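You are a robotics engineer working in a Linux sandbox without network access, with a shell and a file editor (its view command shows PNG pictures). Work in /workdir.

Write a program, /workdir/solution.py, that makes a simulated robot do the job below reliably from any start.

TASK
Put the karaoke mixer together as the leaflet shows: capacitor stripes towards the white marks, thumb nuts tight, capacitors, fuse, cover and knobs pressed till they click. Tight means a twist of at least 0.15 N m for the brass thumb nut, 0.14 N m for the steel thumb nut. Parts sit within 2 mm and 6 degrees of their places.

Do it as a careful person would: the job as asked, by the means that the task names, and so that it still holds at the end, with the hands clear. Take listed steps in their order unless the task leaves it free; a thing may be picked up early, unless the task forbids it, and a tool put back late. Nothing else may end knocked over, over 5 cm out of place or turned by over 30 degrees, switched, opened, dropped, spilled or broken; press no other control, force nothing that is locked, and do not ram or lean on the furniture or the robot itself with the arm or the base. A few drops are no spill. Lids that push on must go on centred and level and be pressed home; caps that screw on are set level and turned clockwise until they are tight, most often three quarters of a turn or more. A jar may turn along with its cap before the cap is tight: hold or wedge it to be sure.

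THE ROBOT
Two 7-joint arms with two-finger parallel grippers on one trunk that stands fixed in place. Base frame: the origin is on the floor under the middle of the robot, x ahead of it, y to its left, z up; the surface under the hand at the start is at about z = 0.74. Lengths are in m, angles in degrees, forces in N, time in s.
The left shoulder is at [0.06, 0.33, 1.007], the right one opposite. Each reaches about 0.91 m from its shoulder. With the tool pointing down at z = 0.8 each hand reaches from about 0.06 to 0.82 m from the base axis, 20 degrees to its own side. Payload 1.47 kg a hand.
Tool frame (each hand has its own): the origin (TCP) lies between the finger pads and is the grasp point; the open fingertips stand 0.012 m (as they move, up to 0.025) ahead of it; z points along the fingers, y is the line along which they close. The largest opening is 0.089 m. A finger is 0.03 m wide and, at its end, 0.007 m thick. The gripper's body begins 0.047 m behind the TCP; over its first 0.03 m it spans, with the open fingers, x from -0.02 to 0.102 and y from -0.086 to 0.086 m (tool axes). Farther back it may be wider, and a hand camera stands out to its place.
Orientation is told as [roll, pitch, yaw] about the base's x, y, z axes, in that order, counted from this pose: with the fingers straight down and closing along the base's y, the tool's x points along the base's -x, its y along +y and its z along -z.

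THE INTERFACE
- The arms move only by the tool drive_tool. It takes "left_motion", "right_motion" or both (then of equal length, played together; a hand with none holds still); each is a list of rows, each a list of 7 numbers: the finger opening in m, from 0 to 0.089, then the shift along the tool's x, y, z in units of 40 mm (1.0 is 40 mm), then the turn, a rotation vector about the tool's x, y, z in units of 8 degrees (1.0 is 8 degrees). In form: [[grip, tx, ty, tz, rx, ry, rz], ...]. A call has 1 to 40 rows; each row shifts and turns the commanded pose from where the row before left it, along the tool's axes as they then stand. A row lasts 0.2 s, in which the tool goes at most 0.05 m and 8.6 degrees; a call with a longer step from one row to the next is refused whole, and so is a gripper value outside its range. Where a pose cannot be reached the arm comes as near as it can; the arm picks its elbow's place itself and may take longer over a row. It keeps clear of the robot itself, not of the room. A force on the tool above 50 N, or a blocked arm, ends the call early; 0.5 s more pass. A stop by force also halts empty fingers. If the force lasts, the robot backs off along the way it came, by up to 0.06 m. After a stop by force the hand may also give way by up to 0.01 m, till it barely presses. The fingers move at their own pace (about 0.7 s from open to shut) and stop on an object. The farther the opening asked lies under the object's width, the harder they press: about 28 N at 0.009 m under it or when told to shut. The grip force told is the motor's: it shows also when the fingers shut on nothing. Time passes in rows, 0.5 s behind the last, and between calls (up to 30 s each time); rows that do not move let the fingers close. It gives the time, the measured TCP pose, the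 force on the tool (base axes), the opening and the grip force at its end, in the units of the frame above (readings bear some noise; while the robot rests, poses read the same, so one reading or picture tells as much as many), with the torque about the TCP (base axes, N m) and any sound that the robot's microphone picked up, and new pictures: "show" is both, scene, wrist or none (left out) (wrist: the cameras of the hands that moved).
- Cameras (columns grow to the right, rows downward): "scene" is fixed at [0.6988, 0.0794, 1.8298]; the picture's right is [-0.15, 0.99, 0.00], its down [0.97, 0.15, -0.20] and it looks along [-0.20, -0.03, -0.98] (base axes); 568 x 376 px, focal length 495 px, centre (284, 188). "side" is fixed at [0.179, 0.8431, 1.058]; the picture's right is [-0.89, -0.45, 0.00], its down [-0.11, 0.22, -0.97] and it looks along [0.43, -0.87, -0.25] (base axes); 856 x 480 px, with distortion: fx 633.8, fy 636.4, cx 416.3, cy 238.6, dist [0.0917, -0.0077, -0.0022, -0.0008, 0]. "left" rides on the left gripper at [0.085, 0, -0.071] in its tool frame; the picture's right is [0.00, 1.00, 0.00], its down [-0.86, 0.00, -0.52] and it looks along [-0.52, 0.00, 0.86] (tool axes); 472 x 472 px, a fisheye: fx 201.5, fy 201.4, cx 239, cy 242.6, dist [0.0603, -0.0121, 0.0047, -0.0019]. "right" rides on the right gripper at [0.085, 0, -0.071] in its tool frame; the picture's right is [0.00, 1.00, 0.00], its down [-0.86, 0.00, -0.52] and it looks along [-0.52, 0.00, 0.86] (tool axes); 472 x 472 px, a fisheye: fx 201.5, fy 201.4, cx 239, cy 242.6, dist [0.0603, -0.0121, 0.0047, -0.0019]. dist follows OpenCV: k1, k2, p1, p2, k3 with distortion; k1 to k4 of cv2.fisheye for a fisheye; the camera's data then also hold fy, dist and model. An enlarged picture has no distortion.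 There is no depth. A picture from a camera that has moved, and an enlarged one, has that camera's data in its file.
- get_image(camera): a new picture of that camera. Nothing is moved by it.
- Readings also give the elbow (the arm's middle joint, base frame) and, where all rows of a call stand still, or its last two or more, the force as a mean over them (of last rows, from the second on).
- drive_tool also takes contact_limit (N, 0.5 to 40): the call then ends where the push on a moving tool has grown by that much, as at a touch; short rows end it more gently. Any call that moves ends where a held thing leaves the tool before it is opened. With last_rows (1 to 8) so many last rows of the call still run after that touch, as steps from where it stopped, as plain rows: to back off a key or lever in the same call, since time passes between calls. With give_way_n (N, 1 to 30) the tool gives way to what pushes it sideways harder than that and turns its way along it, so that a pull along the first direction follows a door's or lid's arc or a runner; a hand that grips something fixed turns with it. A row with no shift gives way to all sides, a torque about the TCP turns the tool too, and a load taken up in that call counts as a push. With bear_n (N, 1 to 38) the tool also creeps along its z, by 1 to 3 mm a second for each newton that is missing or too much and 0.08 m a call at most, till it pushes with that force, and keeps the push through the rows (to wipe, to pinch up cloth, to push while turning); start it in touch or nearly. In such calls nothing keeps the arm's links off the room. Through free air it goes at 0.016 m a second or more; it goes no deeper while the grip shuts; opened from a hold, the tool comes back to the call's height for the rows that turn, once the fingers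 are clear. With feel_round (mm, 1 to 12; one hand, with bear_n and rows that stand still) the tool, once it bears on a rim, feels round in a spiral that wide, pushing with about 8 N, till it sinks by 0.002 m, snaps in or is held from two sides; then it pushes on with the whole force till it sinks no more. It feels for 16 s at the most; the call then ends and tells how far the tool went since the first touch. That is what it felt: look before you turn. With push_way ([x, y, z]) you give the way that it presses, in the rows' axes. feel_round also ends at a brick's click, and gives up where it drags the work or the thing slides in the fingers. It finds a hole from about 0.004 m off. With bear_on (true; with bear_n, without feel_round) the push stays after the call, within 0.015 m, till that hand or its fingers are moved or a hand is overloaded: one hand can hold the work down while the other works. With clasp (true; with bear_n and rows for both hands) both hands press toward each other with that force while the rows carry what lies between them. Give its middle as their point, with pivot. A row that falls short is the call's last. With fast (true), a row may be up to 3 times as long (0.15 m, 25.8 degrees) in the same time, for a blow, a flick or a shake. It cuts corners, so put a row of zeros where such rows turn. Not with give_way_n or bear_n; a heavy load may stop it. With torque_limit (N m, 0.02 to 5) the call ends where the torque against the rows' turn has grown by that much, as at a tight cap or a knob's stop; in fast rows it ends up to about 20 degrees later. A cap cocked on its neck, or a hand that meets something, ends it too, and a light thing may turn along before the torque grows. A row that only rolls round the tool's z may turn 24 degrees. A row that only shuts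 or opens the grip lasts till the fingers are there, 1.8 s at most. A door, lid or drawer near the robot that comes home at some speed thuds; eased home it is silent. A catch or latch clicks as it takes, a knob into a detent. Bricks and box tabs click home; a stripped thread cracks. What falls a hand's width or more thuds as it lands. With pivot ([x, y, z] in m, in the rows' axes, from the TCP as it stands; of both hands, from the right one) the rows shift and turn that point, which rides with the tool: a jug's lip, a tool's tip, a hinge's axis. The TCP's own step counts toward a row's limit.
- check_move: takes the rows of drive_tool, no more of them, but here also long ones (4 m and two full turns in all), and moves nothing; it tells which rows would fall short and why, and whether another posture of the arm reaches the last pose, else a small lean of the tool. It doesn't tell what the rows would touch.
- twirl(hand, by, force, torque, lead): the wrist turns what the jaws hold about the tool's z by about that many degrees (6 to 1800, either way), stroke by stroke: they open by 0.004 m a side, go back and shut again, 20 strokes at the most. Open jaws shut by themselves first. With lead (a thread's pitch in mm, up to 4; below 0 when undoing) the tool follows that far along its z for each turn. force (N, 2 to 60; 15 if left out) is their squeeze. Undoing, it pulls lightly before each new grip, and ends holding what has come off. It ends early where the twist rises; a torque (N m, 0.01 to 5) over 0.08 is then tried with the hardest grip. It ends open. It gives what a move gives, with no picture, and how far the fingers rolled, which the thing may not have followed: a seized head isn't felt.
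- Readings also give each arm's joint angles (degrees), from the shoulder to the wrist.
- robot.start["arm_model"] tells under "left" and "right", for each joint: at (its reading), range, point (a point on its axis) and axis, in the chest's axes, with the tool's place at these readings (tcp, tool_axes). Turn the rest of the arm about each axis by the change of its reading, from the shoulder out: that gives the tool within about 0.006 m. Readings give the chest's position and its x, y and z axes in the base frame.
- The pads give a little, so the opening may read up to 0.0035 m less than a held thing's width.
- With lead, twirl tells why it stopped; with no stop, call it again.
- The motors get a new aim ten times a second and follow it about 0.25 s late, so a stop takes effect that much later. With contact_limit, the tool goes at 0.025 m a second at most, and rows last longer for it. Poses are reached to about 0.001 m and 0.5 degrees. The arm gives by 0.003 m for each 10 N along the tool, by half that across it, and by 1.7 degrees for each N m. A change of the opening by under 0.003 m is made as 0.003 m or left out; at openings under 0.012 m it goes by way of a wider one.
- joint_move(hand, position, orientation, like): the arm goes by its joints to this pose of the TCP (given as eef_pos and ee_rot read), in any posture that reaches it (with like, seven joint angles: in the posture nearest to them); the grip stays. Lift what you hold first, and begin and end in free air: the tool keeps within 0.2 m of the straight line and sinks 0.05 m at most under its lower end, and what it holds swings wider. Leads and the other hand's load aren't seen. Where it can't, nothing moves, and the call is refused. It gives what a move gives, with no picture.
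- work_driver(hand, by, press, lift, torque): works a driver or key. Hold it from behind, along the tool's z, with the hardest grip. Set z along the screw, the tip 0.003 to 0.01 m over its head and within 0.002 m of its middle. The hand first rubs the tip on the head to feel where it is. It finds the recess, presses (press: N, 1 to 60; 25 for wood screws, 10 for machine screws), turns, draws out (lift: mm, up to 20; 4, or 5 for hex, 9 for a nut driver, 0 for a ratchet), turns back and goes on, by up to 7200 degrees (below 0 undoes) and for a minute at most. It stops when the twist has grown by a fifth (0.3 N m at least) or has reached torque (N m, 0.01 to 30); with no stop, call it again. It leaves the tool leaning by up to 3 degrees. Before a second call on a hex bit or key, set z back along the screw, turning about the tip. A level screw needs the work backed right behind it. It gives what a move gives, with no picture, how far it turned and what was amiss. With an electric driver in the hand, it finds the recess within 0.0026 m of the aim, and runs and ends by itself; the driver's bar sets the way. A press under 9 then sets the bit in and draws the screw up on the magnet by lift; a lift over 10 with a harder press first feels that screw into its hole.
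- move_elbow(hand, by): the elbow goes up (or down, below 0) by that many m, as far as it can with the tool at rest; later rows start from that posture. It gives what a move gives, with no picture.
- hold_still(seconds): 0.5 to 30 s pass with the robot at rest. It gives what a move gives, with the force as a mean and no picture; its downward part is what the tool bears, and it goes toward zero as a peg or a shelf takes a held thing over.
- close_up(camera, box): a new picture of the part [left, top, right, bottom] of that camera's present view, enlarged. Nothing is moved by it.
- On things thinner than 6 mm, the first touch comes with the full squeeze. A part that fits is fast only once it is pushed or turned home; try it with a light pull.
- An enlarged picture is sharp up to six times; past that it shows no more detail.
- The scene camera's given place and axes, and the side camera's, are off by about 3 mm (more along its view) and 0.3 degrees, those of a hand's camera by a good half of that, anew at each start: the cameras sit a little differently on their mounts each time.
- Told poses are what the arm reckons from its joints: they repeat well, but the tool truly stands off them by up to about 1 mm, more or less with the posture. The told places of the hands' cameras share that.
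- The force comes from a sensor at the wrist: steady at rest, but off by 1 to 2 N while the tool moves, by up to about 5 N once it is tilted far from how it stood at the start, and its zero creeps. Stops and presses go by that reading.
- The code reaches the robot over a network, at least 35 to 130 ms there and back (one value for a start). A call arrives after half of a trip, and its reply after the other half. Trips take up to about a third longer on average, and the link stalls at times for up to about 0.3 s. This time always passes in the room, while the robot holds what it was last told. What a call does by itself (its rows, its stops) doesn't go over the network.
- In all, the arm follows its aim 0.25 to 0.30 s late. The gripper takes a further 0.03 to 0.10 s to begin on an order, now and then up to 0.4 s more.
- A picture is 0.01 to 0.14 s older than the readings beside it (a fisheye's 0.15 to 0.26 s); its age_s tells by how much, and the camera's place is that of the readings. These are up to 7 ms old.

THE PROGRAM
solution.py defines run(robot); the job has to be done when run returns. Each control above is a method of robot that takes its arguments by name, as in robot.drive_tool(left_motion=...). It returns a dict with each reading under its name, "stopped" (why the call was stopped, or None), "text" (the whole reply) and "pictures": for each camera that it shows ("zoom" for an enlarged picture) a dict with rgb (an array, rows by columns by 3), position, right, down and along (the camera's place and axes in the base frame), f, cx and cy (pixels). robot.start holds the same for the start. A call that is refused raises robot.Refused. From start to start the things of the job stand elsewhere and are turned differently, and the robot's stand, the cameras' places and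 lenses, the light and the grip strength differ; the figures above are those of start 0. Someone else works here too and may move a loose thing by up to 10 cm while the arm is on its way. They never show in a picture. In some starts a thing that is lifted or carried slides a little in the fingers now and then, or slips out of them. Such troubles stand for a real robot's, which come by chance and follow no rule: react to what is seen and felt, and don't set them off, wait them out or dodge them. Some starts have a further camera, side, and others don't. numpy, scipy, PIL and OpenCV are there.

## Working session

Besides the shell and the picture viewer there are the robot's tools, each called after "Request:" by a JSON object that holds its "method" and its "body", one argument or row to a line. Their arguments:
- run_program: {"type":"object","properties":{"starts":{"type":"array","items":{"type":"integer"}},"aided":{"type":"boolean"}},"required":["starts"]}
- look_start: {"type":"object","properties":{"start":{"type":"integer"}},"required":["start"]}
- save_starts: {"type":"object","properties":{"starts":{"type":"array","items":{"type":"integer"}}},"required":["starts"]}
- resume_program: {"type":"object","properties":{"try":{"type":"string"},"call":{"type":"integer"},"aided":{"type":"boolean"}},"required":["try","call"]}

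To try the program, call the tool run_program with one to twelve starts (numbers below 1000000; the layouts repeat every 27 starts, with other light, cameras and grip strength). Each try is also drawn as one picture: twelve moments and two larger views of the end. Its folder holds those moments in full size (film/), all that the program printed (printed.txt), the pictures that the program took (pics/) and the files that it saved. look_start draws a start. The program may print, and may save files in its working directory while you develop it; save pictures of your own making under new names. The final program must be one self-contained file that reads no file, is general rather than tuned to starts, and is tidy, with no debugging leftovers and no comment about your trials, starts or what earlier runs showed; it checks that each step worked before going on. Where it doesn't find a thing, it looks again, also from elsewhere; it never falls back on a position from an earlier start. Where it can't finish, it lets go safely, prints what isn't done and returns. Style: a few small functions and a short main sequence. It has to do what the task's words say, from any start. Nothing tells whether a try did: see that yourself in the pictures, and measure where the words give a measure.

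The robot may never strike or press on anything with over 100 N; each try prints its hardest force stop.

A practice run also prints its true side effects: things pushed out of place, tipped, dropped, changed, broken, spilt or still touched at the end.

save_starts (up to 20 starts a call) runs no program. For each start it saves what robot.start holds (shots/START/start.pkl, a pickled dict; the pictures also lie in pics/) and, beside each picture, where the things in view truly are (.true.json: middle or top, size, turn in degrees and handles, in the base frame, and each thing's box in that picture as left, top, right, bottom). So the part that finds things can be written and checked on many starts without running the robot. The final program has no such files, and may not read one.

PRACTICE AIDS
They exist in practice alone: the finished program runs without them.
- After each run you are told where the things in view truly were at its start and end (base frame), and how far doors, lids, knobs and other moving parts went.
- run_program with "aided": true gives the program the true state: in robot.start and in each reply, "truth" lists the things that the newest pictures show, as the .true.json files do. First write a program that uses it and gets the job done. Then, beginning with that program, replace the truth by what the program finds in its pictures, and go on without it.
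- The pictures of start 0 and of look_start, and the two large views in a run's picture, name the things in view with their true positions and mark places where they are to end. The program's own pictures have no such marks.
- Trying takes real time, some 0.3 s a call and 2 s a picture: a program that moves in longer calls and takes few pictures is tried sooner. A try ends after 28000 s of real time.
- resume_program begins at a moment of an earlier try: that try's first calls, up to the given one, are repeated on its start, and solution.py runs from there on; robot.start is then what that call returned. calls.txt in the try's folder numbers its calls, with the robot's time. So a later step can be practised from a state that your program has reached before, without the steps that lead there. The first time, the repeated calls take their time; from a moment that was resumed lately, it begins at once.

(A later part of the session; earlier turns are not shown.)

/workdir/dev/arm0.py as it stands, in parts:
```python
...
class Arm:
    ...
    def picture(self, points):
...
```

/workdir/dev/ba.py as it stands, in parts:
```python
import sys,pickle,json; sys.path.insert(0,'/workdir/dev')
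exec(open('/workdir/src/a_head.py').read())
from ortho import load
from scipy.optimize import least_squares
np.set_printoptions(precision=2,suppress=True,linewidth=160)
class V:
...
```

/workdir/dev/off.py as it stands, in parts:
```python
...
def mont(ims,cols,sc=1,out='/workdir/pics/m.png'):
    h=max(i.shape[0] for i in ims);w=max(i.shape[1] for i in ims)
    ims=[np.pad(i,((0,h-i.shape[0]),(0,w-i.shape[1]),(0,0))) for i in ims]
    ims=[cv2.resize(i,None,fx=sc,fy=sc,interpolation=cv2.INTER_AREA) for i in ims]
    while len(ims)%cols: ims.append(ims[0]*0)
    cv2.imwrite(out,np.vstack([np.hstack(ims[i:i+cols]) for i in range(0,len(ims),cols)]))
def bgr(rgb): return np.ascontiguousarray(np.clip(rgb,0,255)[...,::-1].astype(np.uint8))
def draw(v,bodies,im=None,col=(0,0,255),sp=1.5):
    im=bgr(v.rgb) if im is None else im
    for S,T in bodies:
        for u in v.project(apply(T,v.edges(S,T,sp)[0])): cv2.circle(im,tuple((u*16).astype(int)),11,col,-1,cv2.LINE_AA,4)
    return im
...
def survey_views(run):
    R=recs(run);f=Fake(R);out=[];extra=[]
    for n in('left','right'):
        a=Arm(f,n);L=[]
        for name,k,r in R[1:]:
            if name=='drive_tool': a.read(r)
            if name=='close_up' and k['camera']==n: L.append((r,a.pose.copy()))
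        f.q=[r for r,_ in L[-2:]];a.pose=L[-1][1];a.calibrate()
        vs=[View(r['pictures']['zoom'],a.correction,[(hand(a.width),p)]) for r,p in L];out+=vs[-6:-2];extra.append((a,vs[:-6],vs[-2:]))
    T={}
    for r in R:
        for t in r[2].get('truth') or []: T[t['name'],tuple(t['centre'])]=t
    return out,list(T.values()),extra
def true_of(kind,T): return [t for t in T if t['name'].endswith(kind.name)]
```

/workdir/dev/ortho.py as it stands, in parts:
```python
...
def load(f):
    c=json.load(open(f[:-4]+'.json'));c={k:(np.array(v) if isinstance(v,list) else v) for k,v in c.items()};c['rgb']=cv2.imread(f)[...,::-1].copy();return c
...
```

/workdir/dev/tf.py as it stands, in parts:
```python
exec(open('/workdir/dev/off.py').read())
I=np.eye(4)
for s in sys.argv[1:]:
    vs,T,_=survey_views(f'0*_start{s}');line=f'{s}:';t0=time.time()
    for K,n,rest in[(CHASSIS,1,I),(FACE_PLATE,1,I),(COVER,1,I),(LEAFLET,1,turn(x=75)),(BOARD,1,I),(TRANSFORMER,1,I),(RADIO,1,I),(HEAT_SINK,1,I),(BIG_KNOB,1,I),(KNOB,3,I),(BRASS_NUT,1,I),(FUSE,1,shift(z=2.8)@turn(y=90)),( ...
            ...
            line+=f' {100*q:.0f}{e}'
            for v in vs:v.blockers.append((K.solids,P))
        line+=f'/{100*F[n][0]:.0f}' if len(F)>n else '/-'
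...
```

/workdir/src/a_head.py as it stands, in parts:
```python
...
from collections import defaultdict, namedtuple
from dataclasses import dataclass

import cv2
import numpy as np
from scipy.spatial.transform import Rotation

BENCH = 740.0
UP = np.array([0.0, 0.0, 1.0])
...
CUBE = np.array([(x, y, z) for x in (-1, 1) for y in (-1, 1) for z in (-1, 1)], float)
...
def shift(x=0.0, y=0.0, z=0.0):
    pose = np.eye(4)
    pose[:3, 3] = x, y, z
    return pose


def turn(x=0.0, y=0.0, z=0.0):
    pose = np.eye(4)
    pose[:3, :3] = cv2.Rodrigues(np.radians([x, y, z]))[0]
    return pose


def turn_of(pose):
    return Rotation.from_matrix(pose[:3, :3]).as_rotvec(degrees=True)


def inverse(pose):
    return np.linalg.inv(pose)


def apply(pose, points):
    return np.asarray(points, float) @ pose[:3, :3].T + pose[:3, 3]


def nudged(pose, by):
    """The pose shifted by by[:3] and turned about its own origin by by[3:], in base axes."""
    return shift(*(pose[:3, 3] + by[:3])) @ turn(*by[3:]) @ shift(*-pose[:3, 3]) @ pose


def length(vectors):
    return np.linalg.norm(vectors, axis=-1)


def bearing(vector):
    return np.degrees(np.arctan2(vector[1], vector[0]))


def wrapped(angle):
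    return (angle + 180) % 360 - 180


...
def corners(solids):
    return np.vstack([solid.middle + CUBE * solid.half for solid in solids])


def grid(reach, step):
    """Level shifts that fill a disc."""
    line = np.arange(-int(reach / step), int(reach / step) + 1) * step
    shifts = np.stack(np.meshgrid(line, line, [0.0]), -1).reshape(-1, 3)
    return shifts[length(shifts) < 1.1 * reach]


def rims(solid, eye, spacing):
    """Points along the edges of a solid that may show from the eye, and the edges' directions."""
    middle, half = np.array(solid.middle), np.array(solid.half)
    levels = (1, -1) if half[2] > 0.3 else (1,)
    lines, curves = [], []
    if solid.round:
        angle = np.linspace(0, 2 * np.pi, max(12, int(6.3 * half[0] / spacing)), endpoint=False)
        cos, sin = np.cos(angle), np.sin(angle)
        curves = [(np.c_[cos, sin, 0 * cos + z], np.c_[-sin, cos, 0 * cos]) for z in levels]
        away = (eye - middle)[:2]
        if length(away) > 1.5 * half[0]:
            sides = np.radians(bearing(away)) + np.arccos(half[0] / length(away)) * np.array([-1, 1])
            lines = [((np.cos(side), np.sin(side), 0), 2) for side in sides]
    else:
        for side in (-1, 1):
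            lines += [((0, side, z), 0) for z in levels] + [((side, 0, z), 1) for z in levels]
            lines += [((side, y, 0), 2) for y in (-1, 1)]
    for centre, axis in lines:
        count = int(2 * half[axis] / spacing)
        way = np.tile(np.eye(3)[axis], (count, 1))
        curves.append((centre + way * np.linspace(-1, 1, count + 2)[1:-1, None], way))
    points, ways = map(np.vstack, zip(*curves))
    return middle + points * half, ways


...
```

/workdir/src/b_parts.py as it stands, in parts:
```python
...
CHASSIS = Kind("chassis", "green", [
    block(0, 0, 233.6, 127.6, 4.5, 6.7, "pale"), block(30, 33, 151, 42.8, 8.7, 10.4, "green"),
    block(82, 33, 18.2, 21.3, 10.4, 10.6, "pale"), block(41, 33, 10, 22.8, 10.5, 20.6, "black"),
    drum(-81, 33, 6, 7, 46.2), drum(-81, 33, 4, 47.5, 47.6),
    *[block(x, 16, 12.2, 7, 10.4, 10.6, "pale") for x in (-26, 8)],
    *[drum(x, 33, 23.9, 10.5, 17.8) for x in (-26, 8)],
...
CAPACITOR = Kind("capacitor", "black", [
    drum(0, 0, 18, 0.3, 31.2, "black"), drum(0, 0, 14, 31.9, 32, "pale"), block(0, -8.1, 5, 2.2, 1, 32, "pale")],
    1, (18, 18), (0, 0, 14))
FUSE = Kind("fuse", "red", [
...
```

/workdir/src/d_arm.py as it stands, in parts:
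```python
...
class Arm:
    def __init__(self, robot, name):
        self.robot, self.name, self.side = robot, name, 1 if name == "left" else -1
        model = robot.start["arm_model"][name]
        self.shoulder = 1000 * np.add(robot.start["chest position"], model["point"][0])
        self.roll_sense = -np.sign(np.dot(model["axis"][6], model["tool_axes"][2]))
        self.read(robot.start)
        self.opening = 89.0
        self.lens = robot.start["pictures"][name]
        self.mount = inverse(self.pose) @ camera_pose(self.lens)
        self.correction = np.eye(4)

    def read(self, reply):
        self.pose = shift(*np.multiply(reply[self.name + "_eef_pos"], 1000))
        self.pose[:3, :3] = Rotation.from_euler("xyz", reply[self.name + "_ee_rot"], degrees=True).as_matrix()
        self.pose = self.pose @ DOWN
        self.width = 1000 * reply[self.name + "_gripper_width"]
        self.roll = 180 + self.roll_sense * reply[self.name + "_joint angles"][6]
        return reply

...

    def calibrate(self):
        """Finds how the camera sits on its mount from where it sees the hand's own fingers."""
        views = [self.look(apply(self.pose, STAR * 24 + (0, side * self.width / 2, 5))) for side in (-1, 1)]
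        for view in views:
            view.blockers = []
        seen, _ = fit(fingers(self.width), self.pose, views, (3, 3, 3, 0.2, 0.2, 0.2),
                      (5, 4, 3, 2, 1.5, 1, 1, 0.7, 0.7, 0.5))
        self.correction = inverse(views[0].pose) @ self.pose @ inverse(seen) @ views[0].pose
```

View /workdir/pics/m.png

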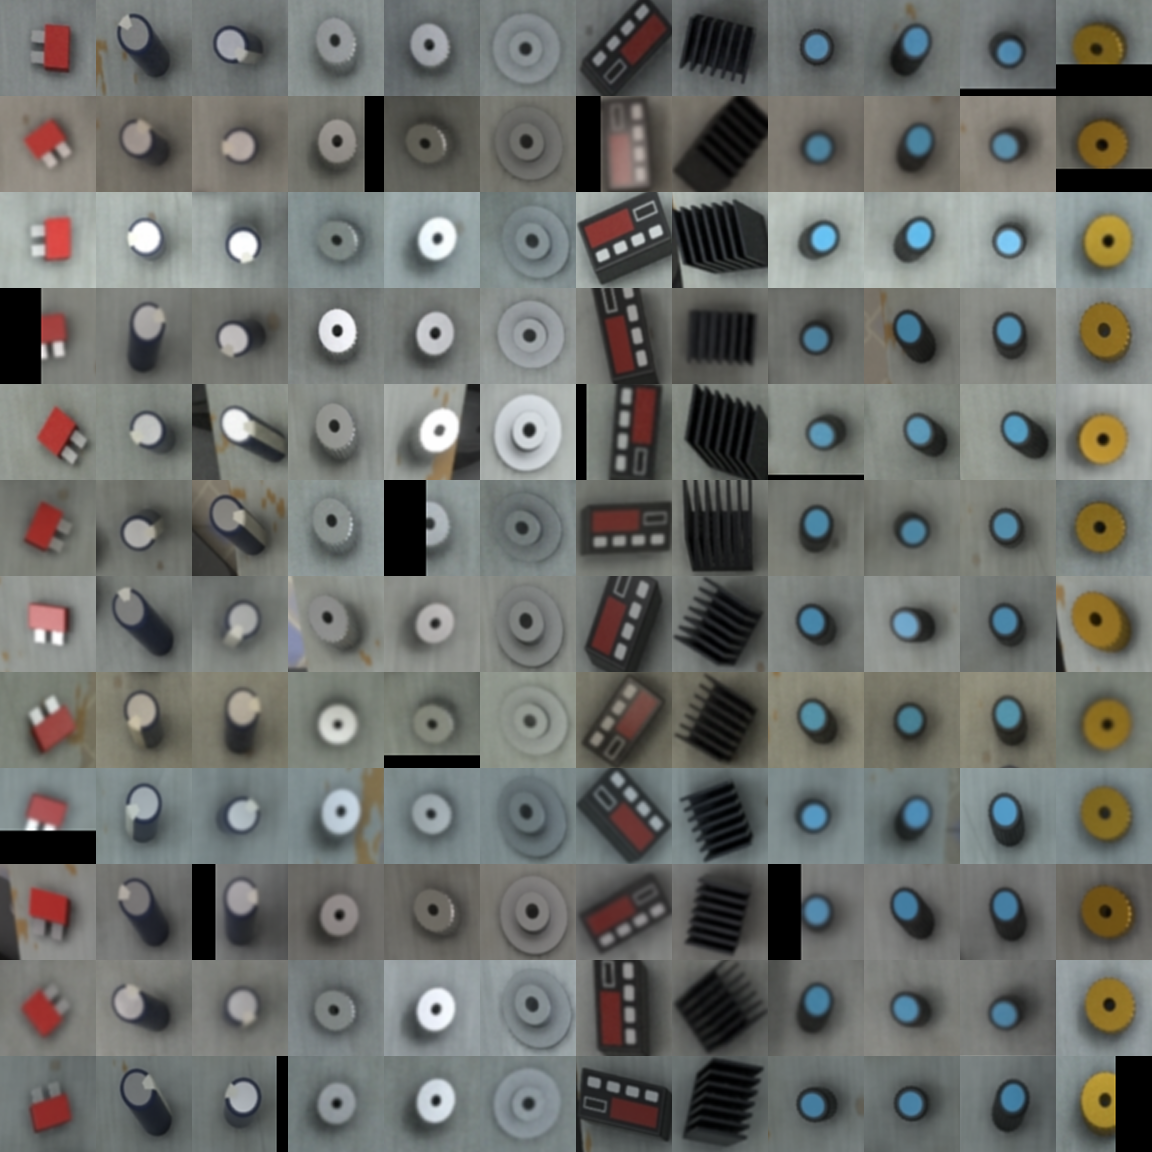

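```bash
cd /workdir && python3 - <<'EOF'
s=open('/workdir/src/a_head.py').read()
s=s[:s.index('def rims(')]+'''def line(solid, place, axis, spacing):
    count = int(2 * solid.half[axis] / spacing)
    ways = np.tile(np.eye(3)[axis], (count, 1))
    return np.hstack([solid.middle + (place + ways * np.linspace(-1, 1, count + 2)[1:-1, None]) * solid.half, ways])


@cache
def rims(solid, spacing):
    """Rows of a point and a direction along the edges of a solid."""
    levels = (1, -1) if solid.half[2] > 0.3 else (1,)
    if solid.round:
        angle = np.linspace(0, 2 * np.pi, max(12, int(6.3 * solid.half[0] / spacing)), endpoint=False)
        cos, sin = np.cos(angle), np.sin(angle)
        return np.vstack([np.c_[solid.middle + np.c_[cos, sin, 0 * cos + z] * solid.half, -sin, cos, 0 * cos] for z in levels])
    lines = [((x, y, 0), 2) for x in (-1, 1) for y in (-1, 1)]
    lines += [each for side in (-1, 1) for z in levels for each in (((0, side, z), 0), ((side, 0, z), 1))]
    return np.vstack([line(solid, place, axis, spacing) for place, axis in lines])


def outline(solids, eye, spacing):
    """The edge points that a body turns to the eye, and the edges' directions."""
    edges = [rims(solid, spacing) for solid in solids]
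    for solid in solids:
        away = (eye - solid.middle)[:2]
        if solid.round and solid.half[2] > spacing and length(away) > 1.5 * solid.half[0]:
            sides = np.radians(bearing(away)) + np.arccos(solid.half[0] / length(away)) * np.array([-1, 1])
            edges += [line(solid, (np.cos(side), np.sin(side), 0), 2, spacing) for side in sides]
    edges = np.vstack(edges)
    edges = edges[entries(solids, eye, edges[:, :3], -0.1).min(0) > 0.997]
    return edges[:, :3], edges[:, 3:]


def entries(solids, eye, points, grow=0.0):
    """How far along each ray from the eye to a point (0 to 1) it enters each solid; inf if never."""
    start = np.float32(eye - [solid.middle for solid in solids]).T[..., None]
    half = np.maximum(np.float32([solid.half for solid in solids]) + grow, 1e-3).T[..., None]
    ray = np.float32(points - eye + 1e-6).T.copy()[:, None]
    middle, spread = -start / ray, half / abs(ray)
    enter, leave = (middle - spread).max(0), (middle + spread).min(0)
    drums = np.array([solid.round for solid in solids])
    (x, y, _), square = start[:, drums], ray[0] ** 2 + ray[1] ** 2
    nearest = -(ray[0] * x + ray[1] * y) / square
    chord = half[0, drums] ** 2 * square - (ray[0] * y - ray[1] * x) ** 2
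    chord = np.sign(chord) * np.sqrt(abs(chord)) / square
    enter[drums], leave[drums] = np.maximum(enter[drums], nearest - chord), np.minimum(leave[drums], nearest + chord)
    return np.where((enter <= leave) & (enter > 0), enter, np.inf)


def in_sight(bodies, eye, points):
    """Which points no body (solids, pose) hides from the eye."""
    clear = np.ones(len(points), bool)
    for solids, pose in bodies:
        back = inverse(pose)
        clear &= entries(solids, apply(back, eye), apply(back, points), 1.0).min(0) > 0.997
    return clear
'''
s=s.replace('from dataclasses import dataclass\n','from dataclasses import dataclass\nfrom functools import cache\n')
s=s.replace('''    return np.vstack([solid.middle + CUBE * solid.half for solid in solids])
''','''    """The corners of the box around these solids."""
    middles, halves = np.array([solid[1:3] for solid in solids]).swapaxes(0, 1)
    return np.where(CUBE < 0, (middles - halves).min(0), (middles + halves).max(0))
''')
open('/workdir/src/a_head.py','w').write(s)
s=open('/workdir/src/b_parts.py').read()
s=s.replace(''', block(0, -8.1, 5, 2.2, 1, 32, "pale")],
    1, (18, 18), (0, 0, 14))''','''], 0, (18, 18), (0, 0, 14))''')
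open('/workdir/src/b_parts.py','w').write(s)
EOF
cat > src/c_vision.py <<'EOF'


# ---------------------------------------------------------------- seeing

HUES = {"red": 357, "orange": 22, "tan": 33, "brass": 45, "green": 135, "cyan": 205, "blue": 228}
NO_SHIFT = np.zeros((1, 3))


def camera_pose(picture):
    pose = shift(*np.multiply(picture["position"], 1000))
    pose[:3, :3] = Rotation.from_matrix(np.c_[picture["right"], picture["down"], picture["along"]]).as_matrix()
    return pose


def sample(image, pixels):
    return cv2.remap(image, pixels, None, cv2.INTER_LINEAR, borderMode=cv2.BORDER_REPLICATE)


class View:
    """An enlarged picture, the camera's pose and the bodies (solids, pose) that may block its sight."""

    def __init__(self, picture, correction, blockers):
        self.rgb = cv2.GaussianBlur(picture["rgb"].astype(np.float32), (0, 0), 0.8)
        self.pose = camera_pose(picture) @ correction
        self.eye = self.pose[:3, 3]
        self.focal, self.centre = picture["f"], np.array([picture["cx"], picture["cy"]])
        self.matrix = self.pose[:3, :3] @ [[self.focal, 0, 0], [0, self.focal, 0], [*self.centre, 1]]
        self.blockers, self.maps = [], {}
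        for body in blockers:
            self.block(*body)

    def block(self, solids, pose):
        pixels = self.project(apply(pose, corners(solids)))
        self.blockers.append((pixels.min(0), pixels.max(0), (solids, pose)))

    def project(self, points, shifts=0 * UP):
        points, shifts = np.float32((points - self.eye) @ self.matrix), np.float32(shifts @ self.matrix)
        x, y, depth = (points[..., axis] + shifts[..., axis] for axis in range(3))
        depth = np.maximum(depth, np.float32(1))
        return np.stack([x / depth, y / depth], -1)

    def rays(self, pixels):
        return np.c_[pixels, np.ones(len(pixels))] @ inverse(self.matrix)

    def pixel_size(self, point):
        return max((point - self.eye) @ self.pose[:3, 2], 50) / self.focal

    def frames(self, pixels):
        """Whether the region of these pixels reaches into the picture."""
        pixels = pixels.reshape(-1, 2)
        return (pixels.max(0) > 0).all() and (pixels.min(0) < self.rgb.shape[1::-1]).all()

    def inside(self, pixels):
        (rows, columns, _), x, y = self.rgb.shape, pixels[..., 0], pixels[..., 1]
        return (x > 3) & (x < columns - 4) & (y > 3) & (y < rows - 4)

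    def unblocked(self, points):
        pixels = self.project(points)
        low, high = pixels.min(0, initial=np.inf), pixels.max(0, initial=-np.inf)
        bodies = [body for start, end, body in self.blockers if (start < high).all() and (end > low).all()]
        return in_sight(bodies, self.eye, points)

    def shows(self, points):
        return self.inside(self.project(points)) & self.unblocked(points)

    def likeness(self, colour):
        """How much each pixel has that colour, 0 to 1, with the grey bench taken as white."""
        if colour not in self.maps:
            pixels = self.rgb[::5, ::5].reshape(-1, 3) + 1
            greyness = pixels.min(1) / pixels.max(1)
            greys = pixels[greyness >= min(0.65, np.quantile(greyness, 0.7))]
            white = np.median(greys[greys[:, 1] >= 0.6 * np.quantile(greys[:, 1], 0.9)], 0)
            hue, saturation, value = cv2.split(cv2.cvtColor(self.rgb / white, cv2.COLOR_RGB2HSV))
            vivid, black = np.clip((saturation - 0.12) / 0.25, 0, 1), np.clip((0.8 - value) / 0.4, 0, 1)
            self.maps.update(black=black, pale=(1 - vivid) * np.clip((value - 0.4) / 0.3, 0, 1))
            for name, middle in HUES.items():
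                self.maps[name] = vivid * (value > 0.12) * np.clip((abs(abs(hue - middle) - 180) - 162) / 9, 0, 1)
        return self.maps[colour]

    def edge_map(self, blur):
        """For each pixel, the doubled angle across the edge there, as a vector that is long for plain edges."""
        if blur not in self.maps:
            soft = cv2.GaussianBlur(self.rgb, (0, 0), 0.4 * blur)
            right, down = cv2.Sobel(soft, -1, 1, 0) / 8, cv2.Sobel(soft, -1, 0, 1) / 8
            products = right ** 2 - down ** 2, 2 * right * down, right ** 2 + down ** 2
            tensor = cv2.GaussianBlur(cv2.merge([sum(cv2.split(each)) for each in products]), (0, 0), 0.4 * blur)
            self.maps[blur] = tensor[..., :2] / (tensor[..., 2:] + np.sqrt(tensor[..., 2:]) * 8 / (1 + blur) + 1e-6)
        return self.maps[blur]

    def surface(self, solids, pose):
        """Points that a body shows to this view, and some beside it, by the colour to expect."""
        middle, size, angle = cv2.minAreaRect(self.project(apply(pose, corners(solids))))
        box = cv2.boxPoints((middle, tuple(np.add(size, 0.25 * min(size))), angle))
        spread = np.outer(np.arange(150 + 20 * len(solids)), (0.7548777, 0.5698403)) % 1
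        rays = self.rays(box[0] + spread @ (box[[1, 3]] - box[0])) * self.pixel_size(pose[:3, 3]) * self.focal
        enter = entries(solids, apply(inverse(pose), self.eye), apply(inverse(pose), self.eye + rays))
        hit = np.isfinite(enter.min(0))
        colours = np.where(hit, np.array([solid.colour or "" for solid in solids])[enter.argmin(0)], "other")
        points = self.eye + rays * np.where(hit, enter.min(0), 1)[:, None]
        return {colour: points[colours == colour] for colour in set(colours) - {""}}

    def nearest_edges(self, points, ways, reach):
        """For each edge point: the direction across it, how far off the picture's edge is, and how plain."""
        across = np.cross(points - self.eye, ways)
        across /= length(across)[:, None] + 1e-9
        pixel = self.pixel_size(points.mean(0))
        reach = max(reach, 2 * pixel)
        offsets = np.arange(-reach - pixel, reach + 1.1 * pixel, pixel / 2)
        lines = points[:, None] + offsets[:, None] * across[:, None]
        profile = sum(sample(self.rgb, self.project(lines, k * pixel * ways[:, None])) for k in (-1.5, 0, 1.5)) / 3
        slope = length(profile[:, 2:] - profile[:, :-2])
        before, here, after = slope[:, :-2], slope[:, 1:-1], slope[:, 2:]
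        peaks = here * ((here > before) & (here >= after))
        best = np.arange(len(points)), (peaks * np.exp(-(offsets[2:-2] / reach) ** 2)).argmax(1)
        between = np.clip((after - before)[best] / (abs(2 * here - before - after)[best] + 1e-6), -1, 1)
        return across, offsets[2:-2][best[1]] + between * pixel / 4, np.clip((peaks[best] - 2) / 8, 0, 1)


def fit(solids, guess, views, slack, reaches=(2, 1.5, 1, 1, 0.7, 0.5)):
    """Draws a body onto the edges in the views; gives its pose and the share of its edges that were found."""
    outlines = []
    for view in views:
        points, ways = outline(solids, apply(inverse(guess), view.eye), np.clip(max(solids[0].half) / 20, 0.6, 2))
        shown = view.shows(apply(guess, points))
        if shown.sum() > 10:
            outlines.append((view, points[shown], ways[shown]))
    pose, moved, found = guess, np.zeros(6), [[0.0]]
    for reach in reaches:
        rows, wanted, found = [np.diag(1 / np.array(slack))], [-moved / slack], [[0.0]]
        for view, points, ways in outlines:
            points = apply(pose, points)
            across, gap, plain = view.nearest_edges(points, ways @ pose[:3, :3].T, reach)
            pixel = view.pixel_size(points.mean(0))
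            weight = np.sqrt(plain / (1 + (gap / max(0.4 * reach, 0.6 * pixel)) ** 2)) / (0.3 + pixel)
            rows.append(weight[:, None] * np.c_[across, np.radians(np.cross(points - pose[:3, 3], across))])
            wanted.append(weight * gap)
            found.append(plain * (abs(gap) < 0.3 + pixel))
        moved += np.linalg.lstsq(np.vstack(rows), np.concatenate(wanted), rcond=None)[0]
        pose = nudged(guess, moved)
    return pose, np.concatenate(found).mean()


def agreement(solids, mark, pose, views, shifts=NO_SHIFT, blur=0.7):
    """How well a body's edges and colours agree with the views, 0 to 1, for each shift of its pose."""
    sums, counts, wholes = defaultdict(float), defaultdict(float), defaultdict(float)
    for view in views:
        if not view.frames(view.project(apply(pose, corners(solids)), shifts[:, None])):
            continue
        points, ways = outline(solids, apply(inverse(pose), view.eye), max(blur, max(solids[0].half) / 25, 1.2))
        points, ways = apply(pose, points), ways @ pose[:3, :3].T
        along = 2 * np.radians(bearing((view.project(points, ways) - view.project(points)).T))
        edge_map = view.edge_map(2 ** round(np.log2(np.clip(blur / view.pixel_size(pose[:3, 3]), 1, 16))))
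        for name, points in {"edges": points, **view.surface(solids, pose)}.items():
            pixels = view.project(points, shifts[:, None])
            if name == "edges":
                found = sample(edge_map, pixels)
                found = -found[..., 0] * np.cos(along) - found[..., 1] * np.sin(along)
            else:
                found = 1 - sample(view.likeness(mark), pixels) if name == "other" else sample(view.likeness(name), pixels)
            shown = view.inside(pixels) & view.unblocked(points)
            sums[name] += (found * shown).sum(1)
            counts[name] += shown.sum(1)
            wholes[name] = max(wholes[name], len(points))
    means = {name: sums[name] / np.maximum(counts[name], 0.6 * wholes[name]) for name in sums}
    edges, marked = means.pop("edges", np.zeros(len(shifts))), means.pop(mark, 0)
    return (2 * edges + marked + sum(means.values()) / max(len(means), 1)) / 4


def best_of(solids, mark, pose, views, shifts, yaws, blur, pivot):
    """The best (agreement, pose) among these shifts and turns about an upright axis through the pivot."""
    poses = [shift(*pivot) @ turn(z=yaw) @ shift(*-pivot) @ pose for yaw in yaws]
    scores = np.array([agreement(solids, mark, each, views, shifts, blur) for each in poses])
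    yaw, place = np.unravel_index(scores.argmax(), scores.shape)
    return scores.max(), shift(*shifts[place]) @ poses[yaw]


def symmetry(kind, pose):
    return kind.symmetry if abs(pose[2, 2]) > 0.7 else 1


def sharpen(kind, pose, views, step, twist):
    """Tries ever smaller shifts and turns on the bench around a rough pose, and ends with a fit."""
    turns = np.arange(-2, 3) if symmetry(kind, pose) else np.zeros(1)
    while step > 1.3:
        step, twist, middle = step / 2.5, twist / 2.5, apply(pose, kind.solids[0].middle)
        pose = best_of(kind.solids, kind.mark, pose, views, grid(5 * step, step), twist * turns, step, middle)[1]
    pose, _ = fit(kind.solids, pose, views, (3, 3, 0.001, 0.001, 0.001, 5 if turns.any() else 0.001))
    return agreement(kind.solids, kind.mark, pose, views)[0], pose


def sightings(mark, height, views):
    """Places at that height where a patch of this solid's size and colour shows, plainest first."""
    found = []
    for view in views:
        size = min(mark.half[:2]) * view.focal / (view.eye[2] - height)
        likeness = view.likeness(mark.colour)
        patch = cv2.stackBlur(likeness, (int(2.5 * size) | 1,) * 2) - cv2.blur(likeness, (int(6 * size) | 1,) * 2)
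        rows, columns = np.nonzero((patch > 0.08) & (patch == cv2.dilate(patch, np.ones((int(3 * size) | 1,) * 2))))
        rays = view.rays(np.c_[columns, rows])
        places = view.eye + rays * (height - view.eye[2]) / rays[:, 2:]
        shown = view.shows(places) & (length(places - view.eye) < 600)
        found += zip(patch[rows, columns][shown], places[shown])
    places = np.zeros((0, 3))
    for _, place in sorted(found, key=lambda each: -each[0]):
        if (length(places - place) > max(mark.half[:2])).all():
            places = np.vstack([places, place])
    return places


def search(kind, rest, views):
    """Where a thing that rests on the bench in this way may be: (agreement, pose), best first."""
    mark = next(solid for solid in kind.solids if solid.colour == kind.mark)
    middle, step = apply(rest, mark.middle), max(1.5, min(mark.half[:2]) / 4, max(mark.half) / 14)
    shifts = grid(0.8 * max(mark.half) + 2 * step, step)
    yaws = np.arange(0, 360 / symmetry(kind, rest), 12) if symmetry(kind, rest) else [0]
    rough = [best_of(kind.solids[:8], kind.mark, shift(*place - middle) @ rest, views, shifts, yaws, step, place)
             for place in sightings(mark, BENCH + middle[2], views)[:180 // len(yaws)]]
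    rough.sort(key=lambda each: -each[0])
    found = [sharpen(kind, pose, views, step, 12) for score, pose in rough[:8] if score > 0.7 * rough[0][0]]
    return sorted(found, key=lambda each: -each[0])
EOF
python3 - <<'EOF'
s=open('/workdir/src/d_arm.py').read()
s=s[:s.index('    def calibrate')]+'''    def calibrate(self, chassis, views):
        """Finds how the camera sits on its mount from views of the chassis with the hand turned differently."""
        box = corners(CHASSIS.solids[:1]) * 0.6
        poses = [fit(CHASSIS.solids, sharpen(CHASSIS, chassis, [view], 3, 1)[1], [view], (9, 9, 9, 1, 1, 1), (2, 2, 1.5, 1, 1, 0.7, 0.5))[0]
                 for view in views]

        def misfit(unknown):
            true = apply(nudged(chassis, (*unknown[6:8], 0, 0, 0, unknown[8])), box)
            correction = nudged(np.eye(4), unknown[:6])
            gaps = [apply(view.pose @ correction @ inverse(view.pose) @ pose, box) - true for view, pose in zip(views, poses)]
            return np.r_[np.ravel(gaps) / 0.5, unknown[:3] / 1.5, unknown[3:6] / 0.15]

        self.fitted = least_squares(misfit, np.zeros(9))
        self.correction = nudged(np.eye(4), self.fitted.x[:6])
'''
open('/workdir/src/d_arm.py','w').write(s)
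s=open('/workdir/src/a_head.py').read().replace('from scipy.spatial','from scipy.optimize import least_squares\nfrom scipy.spatial');open('/workdir/src/a_head.py','w').write(s)
s=open('/workdir/dev/off.py').read()
s=s.replace("        f.q=[r for r,_ in L[-2:]];a.pose=L[-1][1];a.calibrate()\n","")
s=s.replace("v.edges(S,T,sp)[0]","outline(S,apply(inverse(T),v.eye),sp)[0]")
open('/workdir/dev/off.py','w').write(s)
s=open('/workdir/dev/tf.py').read().replace("v.blockers.append((K.solids,P))","v.block(K.solids,P)");open('/workdir/dev/tf.py','w').write(s)
EOF
export OMP_NUM_THREADS=1 OPENBLAS_NUM_THREADS=1 OPENCV_FOR_THREADS_NUM=1; python3 dev/tf.py 109 110 111 112 113 114 & python3 - <<'EOF'
exec(open('/workdir/dev/off.py').read())
out=[]
for s in range(109,121):
    vs,T,ex=survey_views(f'014_start{s}');t=true_of(CHASSIS,T)[0];C=shift(*np.multiply(t['centre'][:2],1e3),740)@turn(z=t['yaw'])
    for a,v,_ in ex:
        a.calibrate(C,v);out.append(np.r_[a.fitted.x,abs(a.fitted.fun[:-6]).max()*.5])
out=np.array(out);print(out[:8]);print(out.mean(0),out.std(0),abs(out).max(0),sep='\n')
EOF
wait
```

```text
[[ 1.51  2.56 -0.37 -0.03  0.08  0.02  0.9   0.28 -0.6   0.95]
 [-0.93  2.14  0.42  0.06  0.03  0.04  0.1   1.83 -0.71  0.66]
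 [ 1.22  0.63  0.85  0.01  0.15  0.07 -0.13  0.29 -0.03  0.39]
 [ 0.78 -0.75  1.59  0.1   0.02 -0.    0.08  0.27 -0.32  0.26]
 [ 0.49  1.19  1.    0.1   0.16  0.08 -1.16  0.32  0.3   1.09]
 [ 1.54  0.65 -0.85 -0.02 -0.01 -0.03  0.77  0.14  0.    0.34]
 [ 0.54 -2.57 -2.51  0.07  0.08  0.04 -0.1  -0.18 -0.3   1.34]
 [ 1.46  0.31  0.46  0.08  0.14  0.06 -0.52  0.41 -0.34  0.36]]
[ 0.35  0.3   0.05  0.04  0.09  0.05 -0.28  0.11 -0.04  0.69]
[1.21 1.29 1.7  0.07 0.09 0.05 0.91 0.61 0.36 0.37]
[2.26 2.57 4.1  0.17 0.37 0.23 2.54 1.83 0.75 1.53]Traceback (most recent call last):
  File "/workdir/dev/tf.py", line 7, in <module>
    for q,P in search(K,rest,vs):
               ~~~~~~^^^^^^^^^^^
  File "<string>", line 428, in search
  File "<string>", line 384, in best_of
  File "<string>", line 361, in agreement
  File "<string>", line 110, in outline
  File "<string>", line 105, in rims
TypeError: 'str' object is not callable
```

```bash
cd /workdir && python3 - <<'EOF'
s=open('/workdir/src/a_head.py').read()
a=s.index('def nudged');b=s.index('def length')
s=s[:a]+'''def nudge(by):
    """A shift by by[:3] with a turn by by[3:]."""
    return shift(*by[:3]) @ turn(*by[3:])


'''+s[b:]
open('/workdir/src/a_head.py','w').write(s)
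s=open('/workdir/src/c_vision.py').read()
s=s.replace('''        self.pose = camera_pose(picture) @ correction
        self.eye = self.pose[:3, 3]
        self.focal, self.centre = picture["f"], np.array([picture["cx"], picture["cy"]])
        self.matrix = self.pose[:3, :3] @ [[self.focal, 0, 0], [0, self.focal, 0], [*self.centre, 1]]
        self.blockers, self.maps = [], {}
        for body in blockers:
            self.block(*body)
''','''        self.told, self.focal, self.centre = camera_pose(picture), picture["f"], (picture["cx"], picture["cy"])
        self.correct(correction)
        self.blockers, self.maps = [], {}
        for body in blockers:
            self.block(*body)

    def correct(self, correction):
        self.pose = self.told @ correction
        self.eye = self.pose[:3, 3]
        self.matrix = self.pose[:3, :3] @ [[self.focal, 0, 0], [0, self.focal, 0], [*self.centre, 1]]
''')
a=s.index('    def nearest_edges');b=s.index('def agreement')
s=s[:a]+'''    def edges(self, solids, pose):
        """The edge points of a body that this view shows, and the edges' directions, in the body's frame."""
        points, ways = outline(solids, apply(inverse(pose), self.eye), np.clip(max(solids[0].half) / 20, 0.6, 2))
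        shown = self.shows(apply(pose, points))
        return points[shown], ways[shown]

    def nearest_edges(self, points, ways, reach):
        """For each edge point: the direction across it, how far off the picture's edge is, and how plain."""
        across = np.cross(points - self.eye, ways)
        across /= length(across)[:, None] + 1e-9
        pixel = self.pixel_size(points.mean(0))
        reach = max(reach, 2 * pixel)
        offsets = np.arange(-reach - pixel, reach + 1.1 * pixel, pixel / 2)
        lines = points[:, None] + offsets[:, None] * across[:, None]
        profile = sum(sample(self.rgb, self.project(lines, k * pixel * ways[:, None])) for k in (-1.5, 0, 1.5)) / 3
        slope = length(profile[:, 2:] - profile[:, :-2])
        before, here, after = slope[:, :-2], slope[:, 1:-1], slope[:, 2:]
        peaks = here * ((here > before) & (here >= after))
        best = np.arange(len(points)), (peaks * np.exp(-(offsets[2:-2] / reach) ** 2)).argmax(1)
        between = np.clip((after - before)[best] / (abs(2 * here - before - after)[best] + 1e-6), -1, 1)
        return across, offsets[2:-2][best[1]] + between * pixel / 4, np.clip((peaks[best] - 2) / 8, 0, 1)

    def pulls(self, pose, edges, reach, frames):
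        """Weighted equations (last column: the right side) for nudges in these frames that bring the edges home."""
        points = apply(pose, edges[0])
        across, gap, plain = self.nearest_edges(points, edges[1] @ pose[:3, :3].T, reach)
        pixel = self.pixel_size(points.mean(0))
        weight = np.sqrt(plain / (1 + (gap / max(0.4 * reach, 0.6 * pixel)) ** 2)) / (0.3 + pixel)
        levers = [each @ frame[:3, :3] for frame in frames
                  for each in (across, np.radians(np.cross(points - frame[:3, 3], across)))]
        return weight[:, None] * np.column_stack([*levers, gap])


def solve(equations, so_far, slack):
    """The unknowns that best meet the equations and stay within about their slack."""
    equations = np.vstack([*equations, np.c_[np.diag(1 / np.array(slack)), -so_far / slack]])
    return so_far + np.linalg.lstsq(equations[:, :-1], equations[:, -1], rcond=None)[0]


def fit(solids, guess, views, slack, frame=None, reaches=REACHES):
    """Draws a body onto the edges in the views, by a nudge in the frame's axes of about the slack at most."""
    frame = shift(*guess[:3, 3]) if frame is None else frame
    outlines = [(view, view.edges(solids, guess)) for view in views]
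    pose, moved = guess, np.zeros(6)
    for reach in reaches:
        moved = solve([view.pulls(pose, edges, reach, [frame]) for view, edges in outlines if len(edges[0])], moved, slack)
        pose = frame @ nudge(moved) @ inverse(frame) @ guess
    return pose


def calibrate(chassis, views):
    """How a camera truly sits on its mount, from its views of the chassis with the hand turned differently."""
    starts = [sharpen(CHASSIS, chassis, [view], 3, 1)[1] for view in views]
    outlines = [view.edges(CHASSIS.solids, start) for view, start in zip(views, starts)]
    moved = np.zeros(12)
    for reach in (2, 2, *REACHES):
        equations = []
        for view, edges, start in zip(views, outlines, starts):
            pulls = view.pulls(start, edges, reach, [chassis, view.pose])
            ahead = inverse(chassis @ nudge(moved[:6])) @ start
            pulls[:, -1] += pulls[:, :6] @ np.r_[ahead[:3, 3], turn_of(ahead)]
            equations.append(pulls)
        moved = solve(equations, moved, (9, 9, 0.001, 0.001, 0.001, 9, 0.3, 0.3, 0.3, 0.03, 0.03, 0.03))
        starts = [chassis @ nudge(moved[:6])] * len(views)
        for view in views:
            view.correct(nudge(-moved[6:]))
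    return nudge(-moved[6:]), starts[0]


'''+s[b:]
s=s.replace("NO_SHIFT = ","REACHES = (2, 1.5, 1, 1, 0.7, 0.5)\nNO_SHIFT = ").replace("pose, _ = fit(","pose = fit(")
open('/workdir/src/c_vision.py','w').write(s)
s=open('/workdir/src/d_arm.py').read()
s=s[:s.index('\n    def calibrate')]
open('/workdir/src/d_arm.py','w').write(s)
s=open('/workdir/dev/tf.py').read().replace("line","txt").replace("vs,T,_=survey_views(f'0*_start{s}')","vs,T,ex=survey_views(f'0*_start{s}');cal(vs,T,ex)");open('/workdir/dev/tf.py','w').write(s)
open('/workdir/dev/off.py','a').write('''def cal(vs,T,ex,far=False):
    t=true_of(CHASSIS,T)[0];C=shift(*np.multiply(t['centre'][:2],1e3),740)@turn(z=t['yaw']);out=[]
    for i,(a,v,_) in enumerate(ex):
        X,C2=calibrate(C,v);out.append(np.r_[X[:3,3],turn_of(X),C2[:2,3]-C[:2,3],turn_of(C2@inverse(C))[2],[agreement(CHASSIS.solids,'green',C2,[u])[0] for u in v]])
        for u in vs[4*i:4*i+4]:u.correct(X)
    return out
''')
EOF
export OMP_NUM_THREADS=1 OPENBLAS_NUM_THREADS=1 OPENCV_FOR_THREADS_NUM=1; python3 dev/tf.py 109 110 111 112 113 114 & python3 - <<'EOF'
exec(open('/workdir/dev/off.py').read())
out=[]
for s in range(109,121): out+=cal(*survey_views(f'014_start{s}'))
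out=np.array(out);print(out.mean(0),out.std(0),abs(out).max(0),out.min(0)[-2:],(out[::2]-out[1::2])[:,6:9].T,sep='\n')
EOF
wait
```

```text
[ 0.53  0.12  0.05  0.01  0.03  0.01 -0.16  0.05 -0.02  0.74  0.69]
[1.13 1.15 1.62 0.04 0.04 0.01 0.9  0.65 0.36 0.02 0.03]
[2.38 2.51 4.03 0.1  0.1  0.03 2.27 1.83 0.81 0.78 0.78]
[0.69 0.66]
[[ 0.77 -0.18 -1.8   0.59 -1.58  1.09  0.03  0.12  0.48  0.46  0.47 -0.11]
 [-1.61 -0.    0.13 -0.64 -0.61 -0.26  0.56  0.39 -1.5   1.83 -1.43 -0.57]
 [ 0.11  0.33  0.36  0.05 -0.23  0.04  0.22  0.16 -0.49 -0.15 -0.29  0.12]]
109: chais 79/-[6s] facte 87/44[6s] cover 73/43[6s] leaet 42/22[7s] tonrd 74/-[5s] traer 86/- radle 85/- heank 57!(296,-177)/55 silob 82/66 blaob 89 85 84/- braut 77/43 fusse 84/- capor 76 71/66 clasc 78/59 steut 77 72/72 35s
110: chais 75/-[7s] facte 84/45[5s] cover 76/50[6s] leaet 31/30[5s] tonrd 76/-[5s] traer 85/58 radle 47!(175,-52)/36 heank 79/55 silob 85/69 blaob 84 84!(325,0) 83/83 braut 83/- fusse 38!(518,38)/35 capor 70 65!(84,0)/62 clasc 79/71 steut 76 71!(105,0)/67 35s
111: chais 78/-[5s] facte 75/-[4s] cover 82/47[5s] leaet 24/15[7s] tonrd 75/38[4s] traer 87/56 radle 48!(140,-107)/39 heank 75/57 silob 83/72 blaob 90 89/- braut 86/63 fusse 39!(373,92)/38 capor 79!(384,0) 77!(402,0)/70 clasc 81/66 steut 77 74/73 32s
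112: chais 76/-[6s] facte 86/44[5s] cover 79/-[4s] leaet 42/36[7s] tonrd 76/43[4s] traer 83/58 radle 85/- heank 67/55 silob 77/65 blaob 89 86 84/- braut 84/- fusse 37!(519,-155)/36 capor 79 75/63 clasc 84/73 steut 81!(194,0) 75/71 34s
113: chais 82/-[6s] facte 84/44[5s] cover 78/47[5s] leaet 46/37[7s] tonrd 65/-[4s] traer 92/- radle 87/- heank 81/58 silob 80/61 blaob 87 85 84/- braut 80/46 fusse 40!(477,130)/36 capor 75!(464,0) 74/74 clasc 88/57 steut 77 69!(173,0)/62 34s
114: chais 76/-[5s] facte 85/-[6s] cover 81/50[5s] leaet 36/16[7s] tonrd 78/-[5s] traer 90/- radle 85/- heank 75/57 silob 81/71 blaob 89 88 87/- braut 85/- fusse 80/- capor 74 73/64 clasc 75/60 steut 74 73!(99,0)/69 34s
```

```bash
cd /workdir && cat > dev/tf.py <<'EOF'
exec(open('/workdir/dev/off.py').read())
I=np.eye(4);ims=[]
def crop(vs,c,txt):
    ok=[v for v in vs if v.inside(v.project(c))];v=max(ok,key=lambda v:-abs(v.project(c)-236).max()) if ok else vs[0];u=v.project(c);k=v.pixel_size(c)*1.6
    im=cv2.warpAffine(bgr(v.rgb),np.array([[k,0,55-k*u[0]],[0,k,55-k*u[1]]]),(110,110),flags=cv2.INTER_CUBIC);cv2.putText(im,txt,(1,10),0,.35,(0,255,255));ims.append(im)
for s in sys.argv[2:]:
    vs,T,ex=survey_views(f'0*_start{s}');cal(vs,T,ex);txt=f'{s}:';t0=time.time()
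    for K,n,rest in[(CHASSIS,1,I),(FACE_PLATE,1,I),(COVER,1,I),(LEAFLET,1,turn(x=75)),(BOARD,1,I),(TRANSFORMER,1,I),(RADIO,1,I),(BIG_KNOB,1,I),(KNOB,3,I),(BRASS_NUT,1,I),(FUSE,1,shift(z=2.8)@turn(y=90)),(HEAT_SINK,1,I),(CAPACITOR,2,I),(DISC,1,I),(STEEL_NUT,2,I)]:
        t1=time.time();F=[];nm=K.name[:3]+K.name[-1:]
        for q,P in search(K,rest,vs):
            if all(length(P[:2,3]-Q[:2,3])>14 for _,Q in F):F.append((q,P))
        txt+=f' {nm}';tt=true_of(K,T)
        for t in tt:
            c=np.multiply(t['centre'],1e3)
            if all(length(apply(P,[0,0,10])[:2]-c[:2])>5 for q,P in F[:n]):
                P=shift(*c[:2],740)@turn(z=t['yaw'])@rest@shift(z=-10*(K is FUSE));crop(vs,c,f'{s} MISS {100*sharpen(K,P,vs,1.5,5)[0]:.0f}')
        for q,P in F[:n]:
            c=apply(P,[0,0,10]);e=''
            if tt:
                t=min(tt,key=lambda t:length(c[:2]-np.multiply(t['centre'][:2],1e3)));d=length(c[:2]-np.multiply(t['centre'][:2],1e3));a=wrapped((bearing((P@inverse(rest))[:,0])-t['yaw'])*(1 if K is FUSE else K.symmetry))
                if d>3.5 or abs(a)>8:e=f'!({d:.0f},{a:.0f})';crop(vs,c,f'{s} {nm}! {100*q:.0f}')
            txt+=f' {100*q:.0f}{e}'
            if K is LEAFLET:txt+=f'({P[0,3]:.0f},{P[1,3]:.0f},{bearing(P[:,0]):.0f})'
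            for v in vs:v.block(K.solids,P)
        txt+=f'/{100*F[n][0]:.0f}' if len(F)>n else '/-'
        if len(F)>n and F[n][0]>F[n-1][0]-.08 and K is not LEAFLET:crop(vs,apply(F[n][1],[0,0,10]),f'{s} {nm}? {100*F[n][0]:.0f}')
    print(txt,f'{time.time()-t0:.0f}s',flush=True)
pickle.dump(ims,open(f'/tmp/tf{sys.argv[1]}.pkl','wb'))
EOF
cat > dev/tf.sh <<'EOF'
export OMP_NUM_THREADS=1 OPENBLAS_NUM_THREADS=1 OPENCV_FOR_THREADS_NUM=1
python3 dev/tf.py a $1 & python3 dev/tf.py b $2; wait
python3 -c "
exec(open('/workdir/dev/off.py').read())
ims=pickle.load(open('/tmp/tfa.pkl','rb'))+pickle.load(open('/tmp/tfb.pkl','rb'));mont(ims or [np.zeros((9,9,3),np.uint8)],min(12,len(ims) or 1))"
EOF
sh dev/tf.sh "109 110 111" "112 113 114" | grep -o "leat[^ ]* [^ ]*"
```

```text
leat 42(827,-76,-96)/22
leat 42(863,-110,48)/36
leat 31(337,160,-173)/30
leat 46(741,-258,92)/37
leat 24(747,-180,61)/15
leat 36(857,-68,-106)/16
```

View /workdir/pics/m.png

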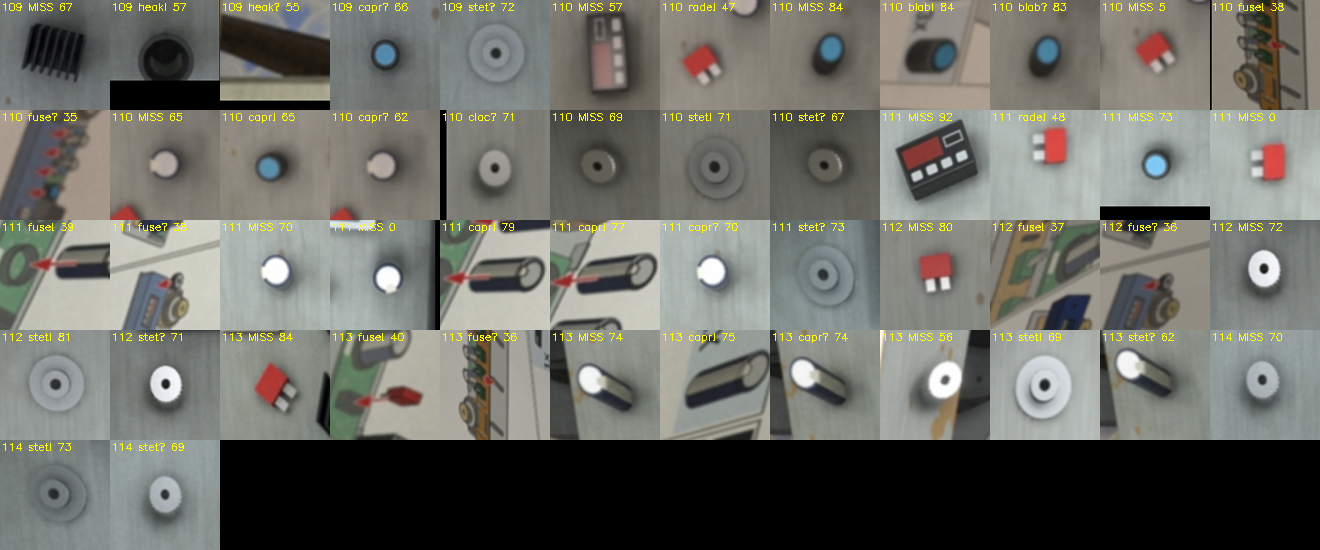

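```bash
cd /workdir && python3 - <<'EOF'
exec(open('/workdir/dev/off.py').read())
ims=[]
for s,x,y,a in((109,824,-85,-91),(111,771,-100,-90),(117,860,-15,-90)):
    vs,T,ex=survey_views(f'014_start{s}');cal(vs,T,ex);P=shift(x,y,740)@turn(z=a)@turn(x=75)
    q,P=sharpen(LEAFLET,P,vs,9,3);P2=fit(LEAFLET.solids,P,vs,(9,9,9,2,2,2),reaches=(5,5,4,3,2,2,1));print(q,P[:3,3],bearing(P[:,0]),P2[:3,3],turn_of(inverse(P)@P2),agreement(LEAFLET.solids,'blue',P2,vs))
    print(sightings(LEAFLET.solids[1],764,vs)[:7,:2].round().tolist())
    ims+=[draw(vs[i],[(LEAFLET.solids,P2)],sp=4) for i in((1,5) if s==109 else (5,))]
mont(ims,4,.8)
EOF
```

```text
0.584395318797379 [816.7  -80.48 740.  ] -90.74587423895917 [816.15 -80.86 741.67] [ 0.2   0.31 -0.2 ] [0.34]
[[743.0, 170.0], [926.0, -60.0], [941.0, 8.0], [742.0, -41.0], [840.0, 19.0], [823.0, -197.0], [825.0, -72.0]]
0.3546714424752075 [ 772.65 -101.26  740.  ] -88.72333736033465 [ 770.96 -100.58  744.63] [-0.5   0.09 -0.46] [0.37]
[[692.0, 161.0], [867.0, -88.0], [784.0, -212.0], [697.0, -48.0], [878.0, -20.0], [792.0, -1.0], [782.0, -91.0]]
0.3292993123099308 [861.26 -15.61 740.  ] -88.63679238768002 [859.4  -16.31 743.61] [ 0.58 -0.44  0.44] [0.34]
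[[791.0, 216.0], [300.0, 318.0], [982.0, 28.0], [825.0, 14.0], [874.0, -132.0], [882.0, 57.0], [826.0, 144.0]]
```

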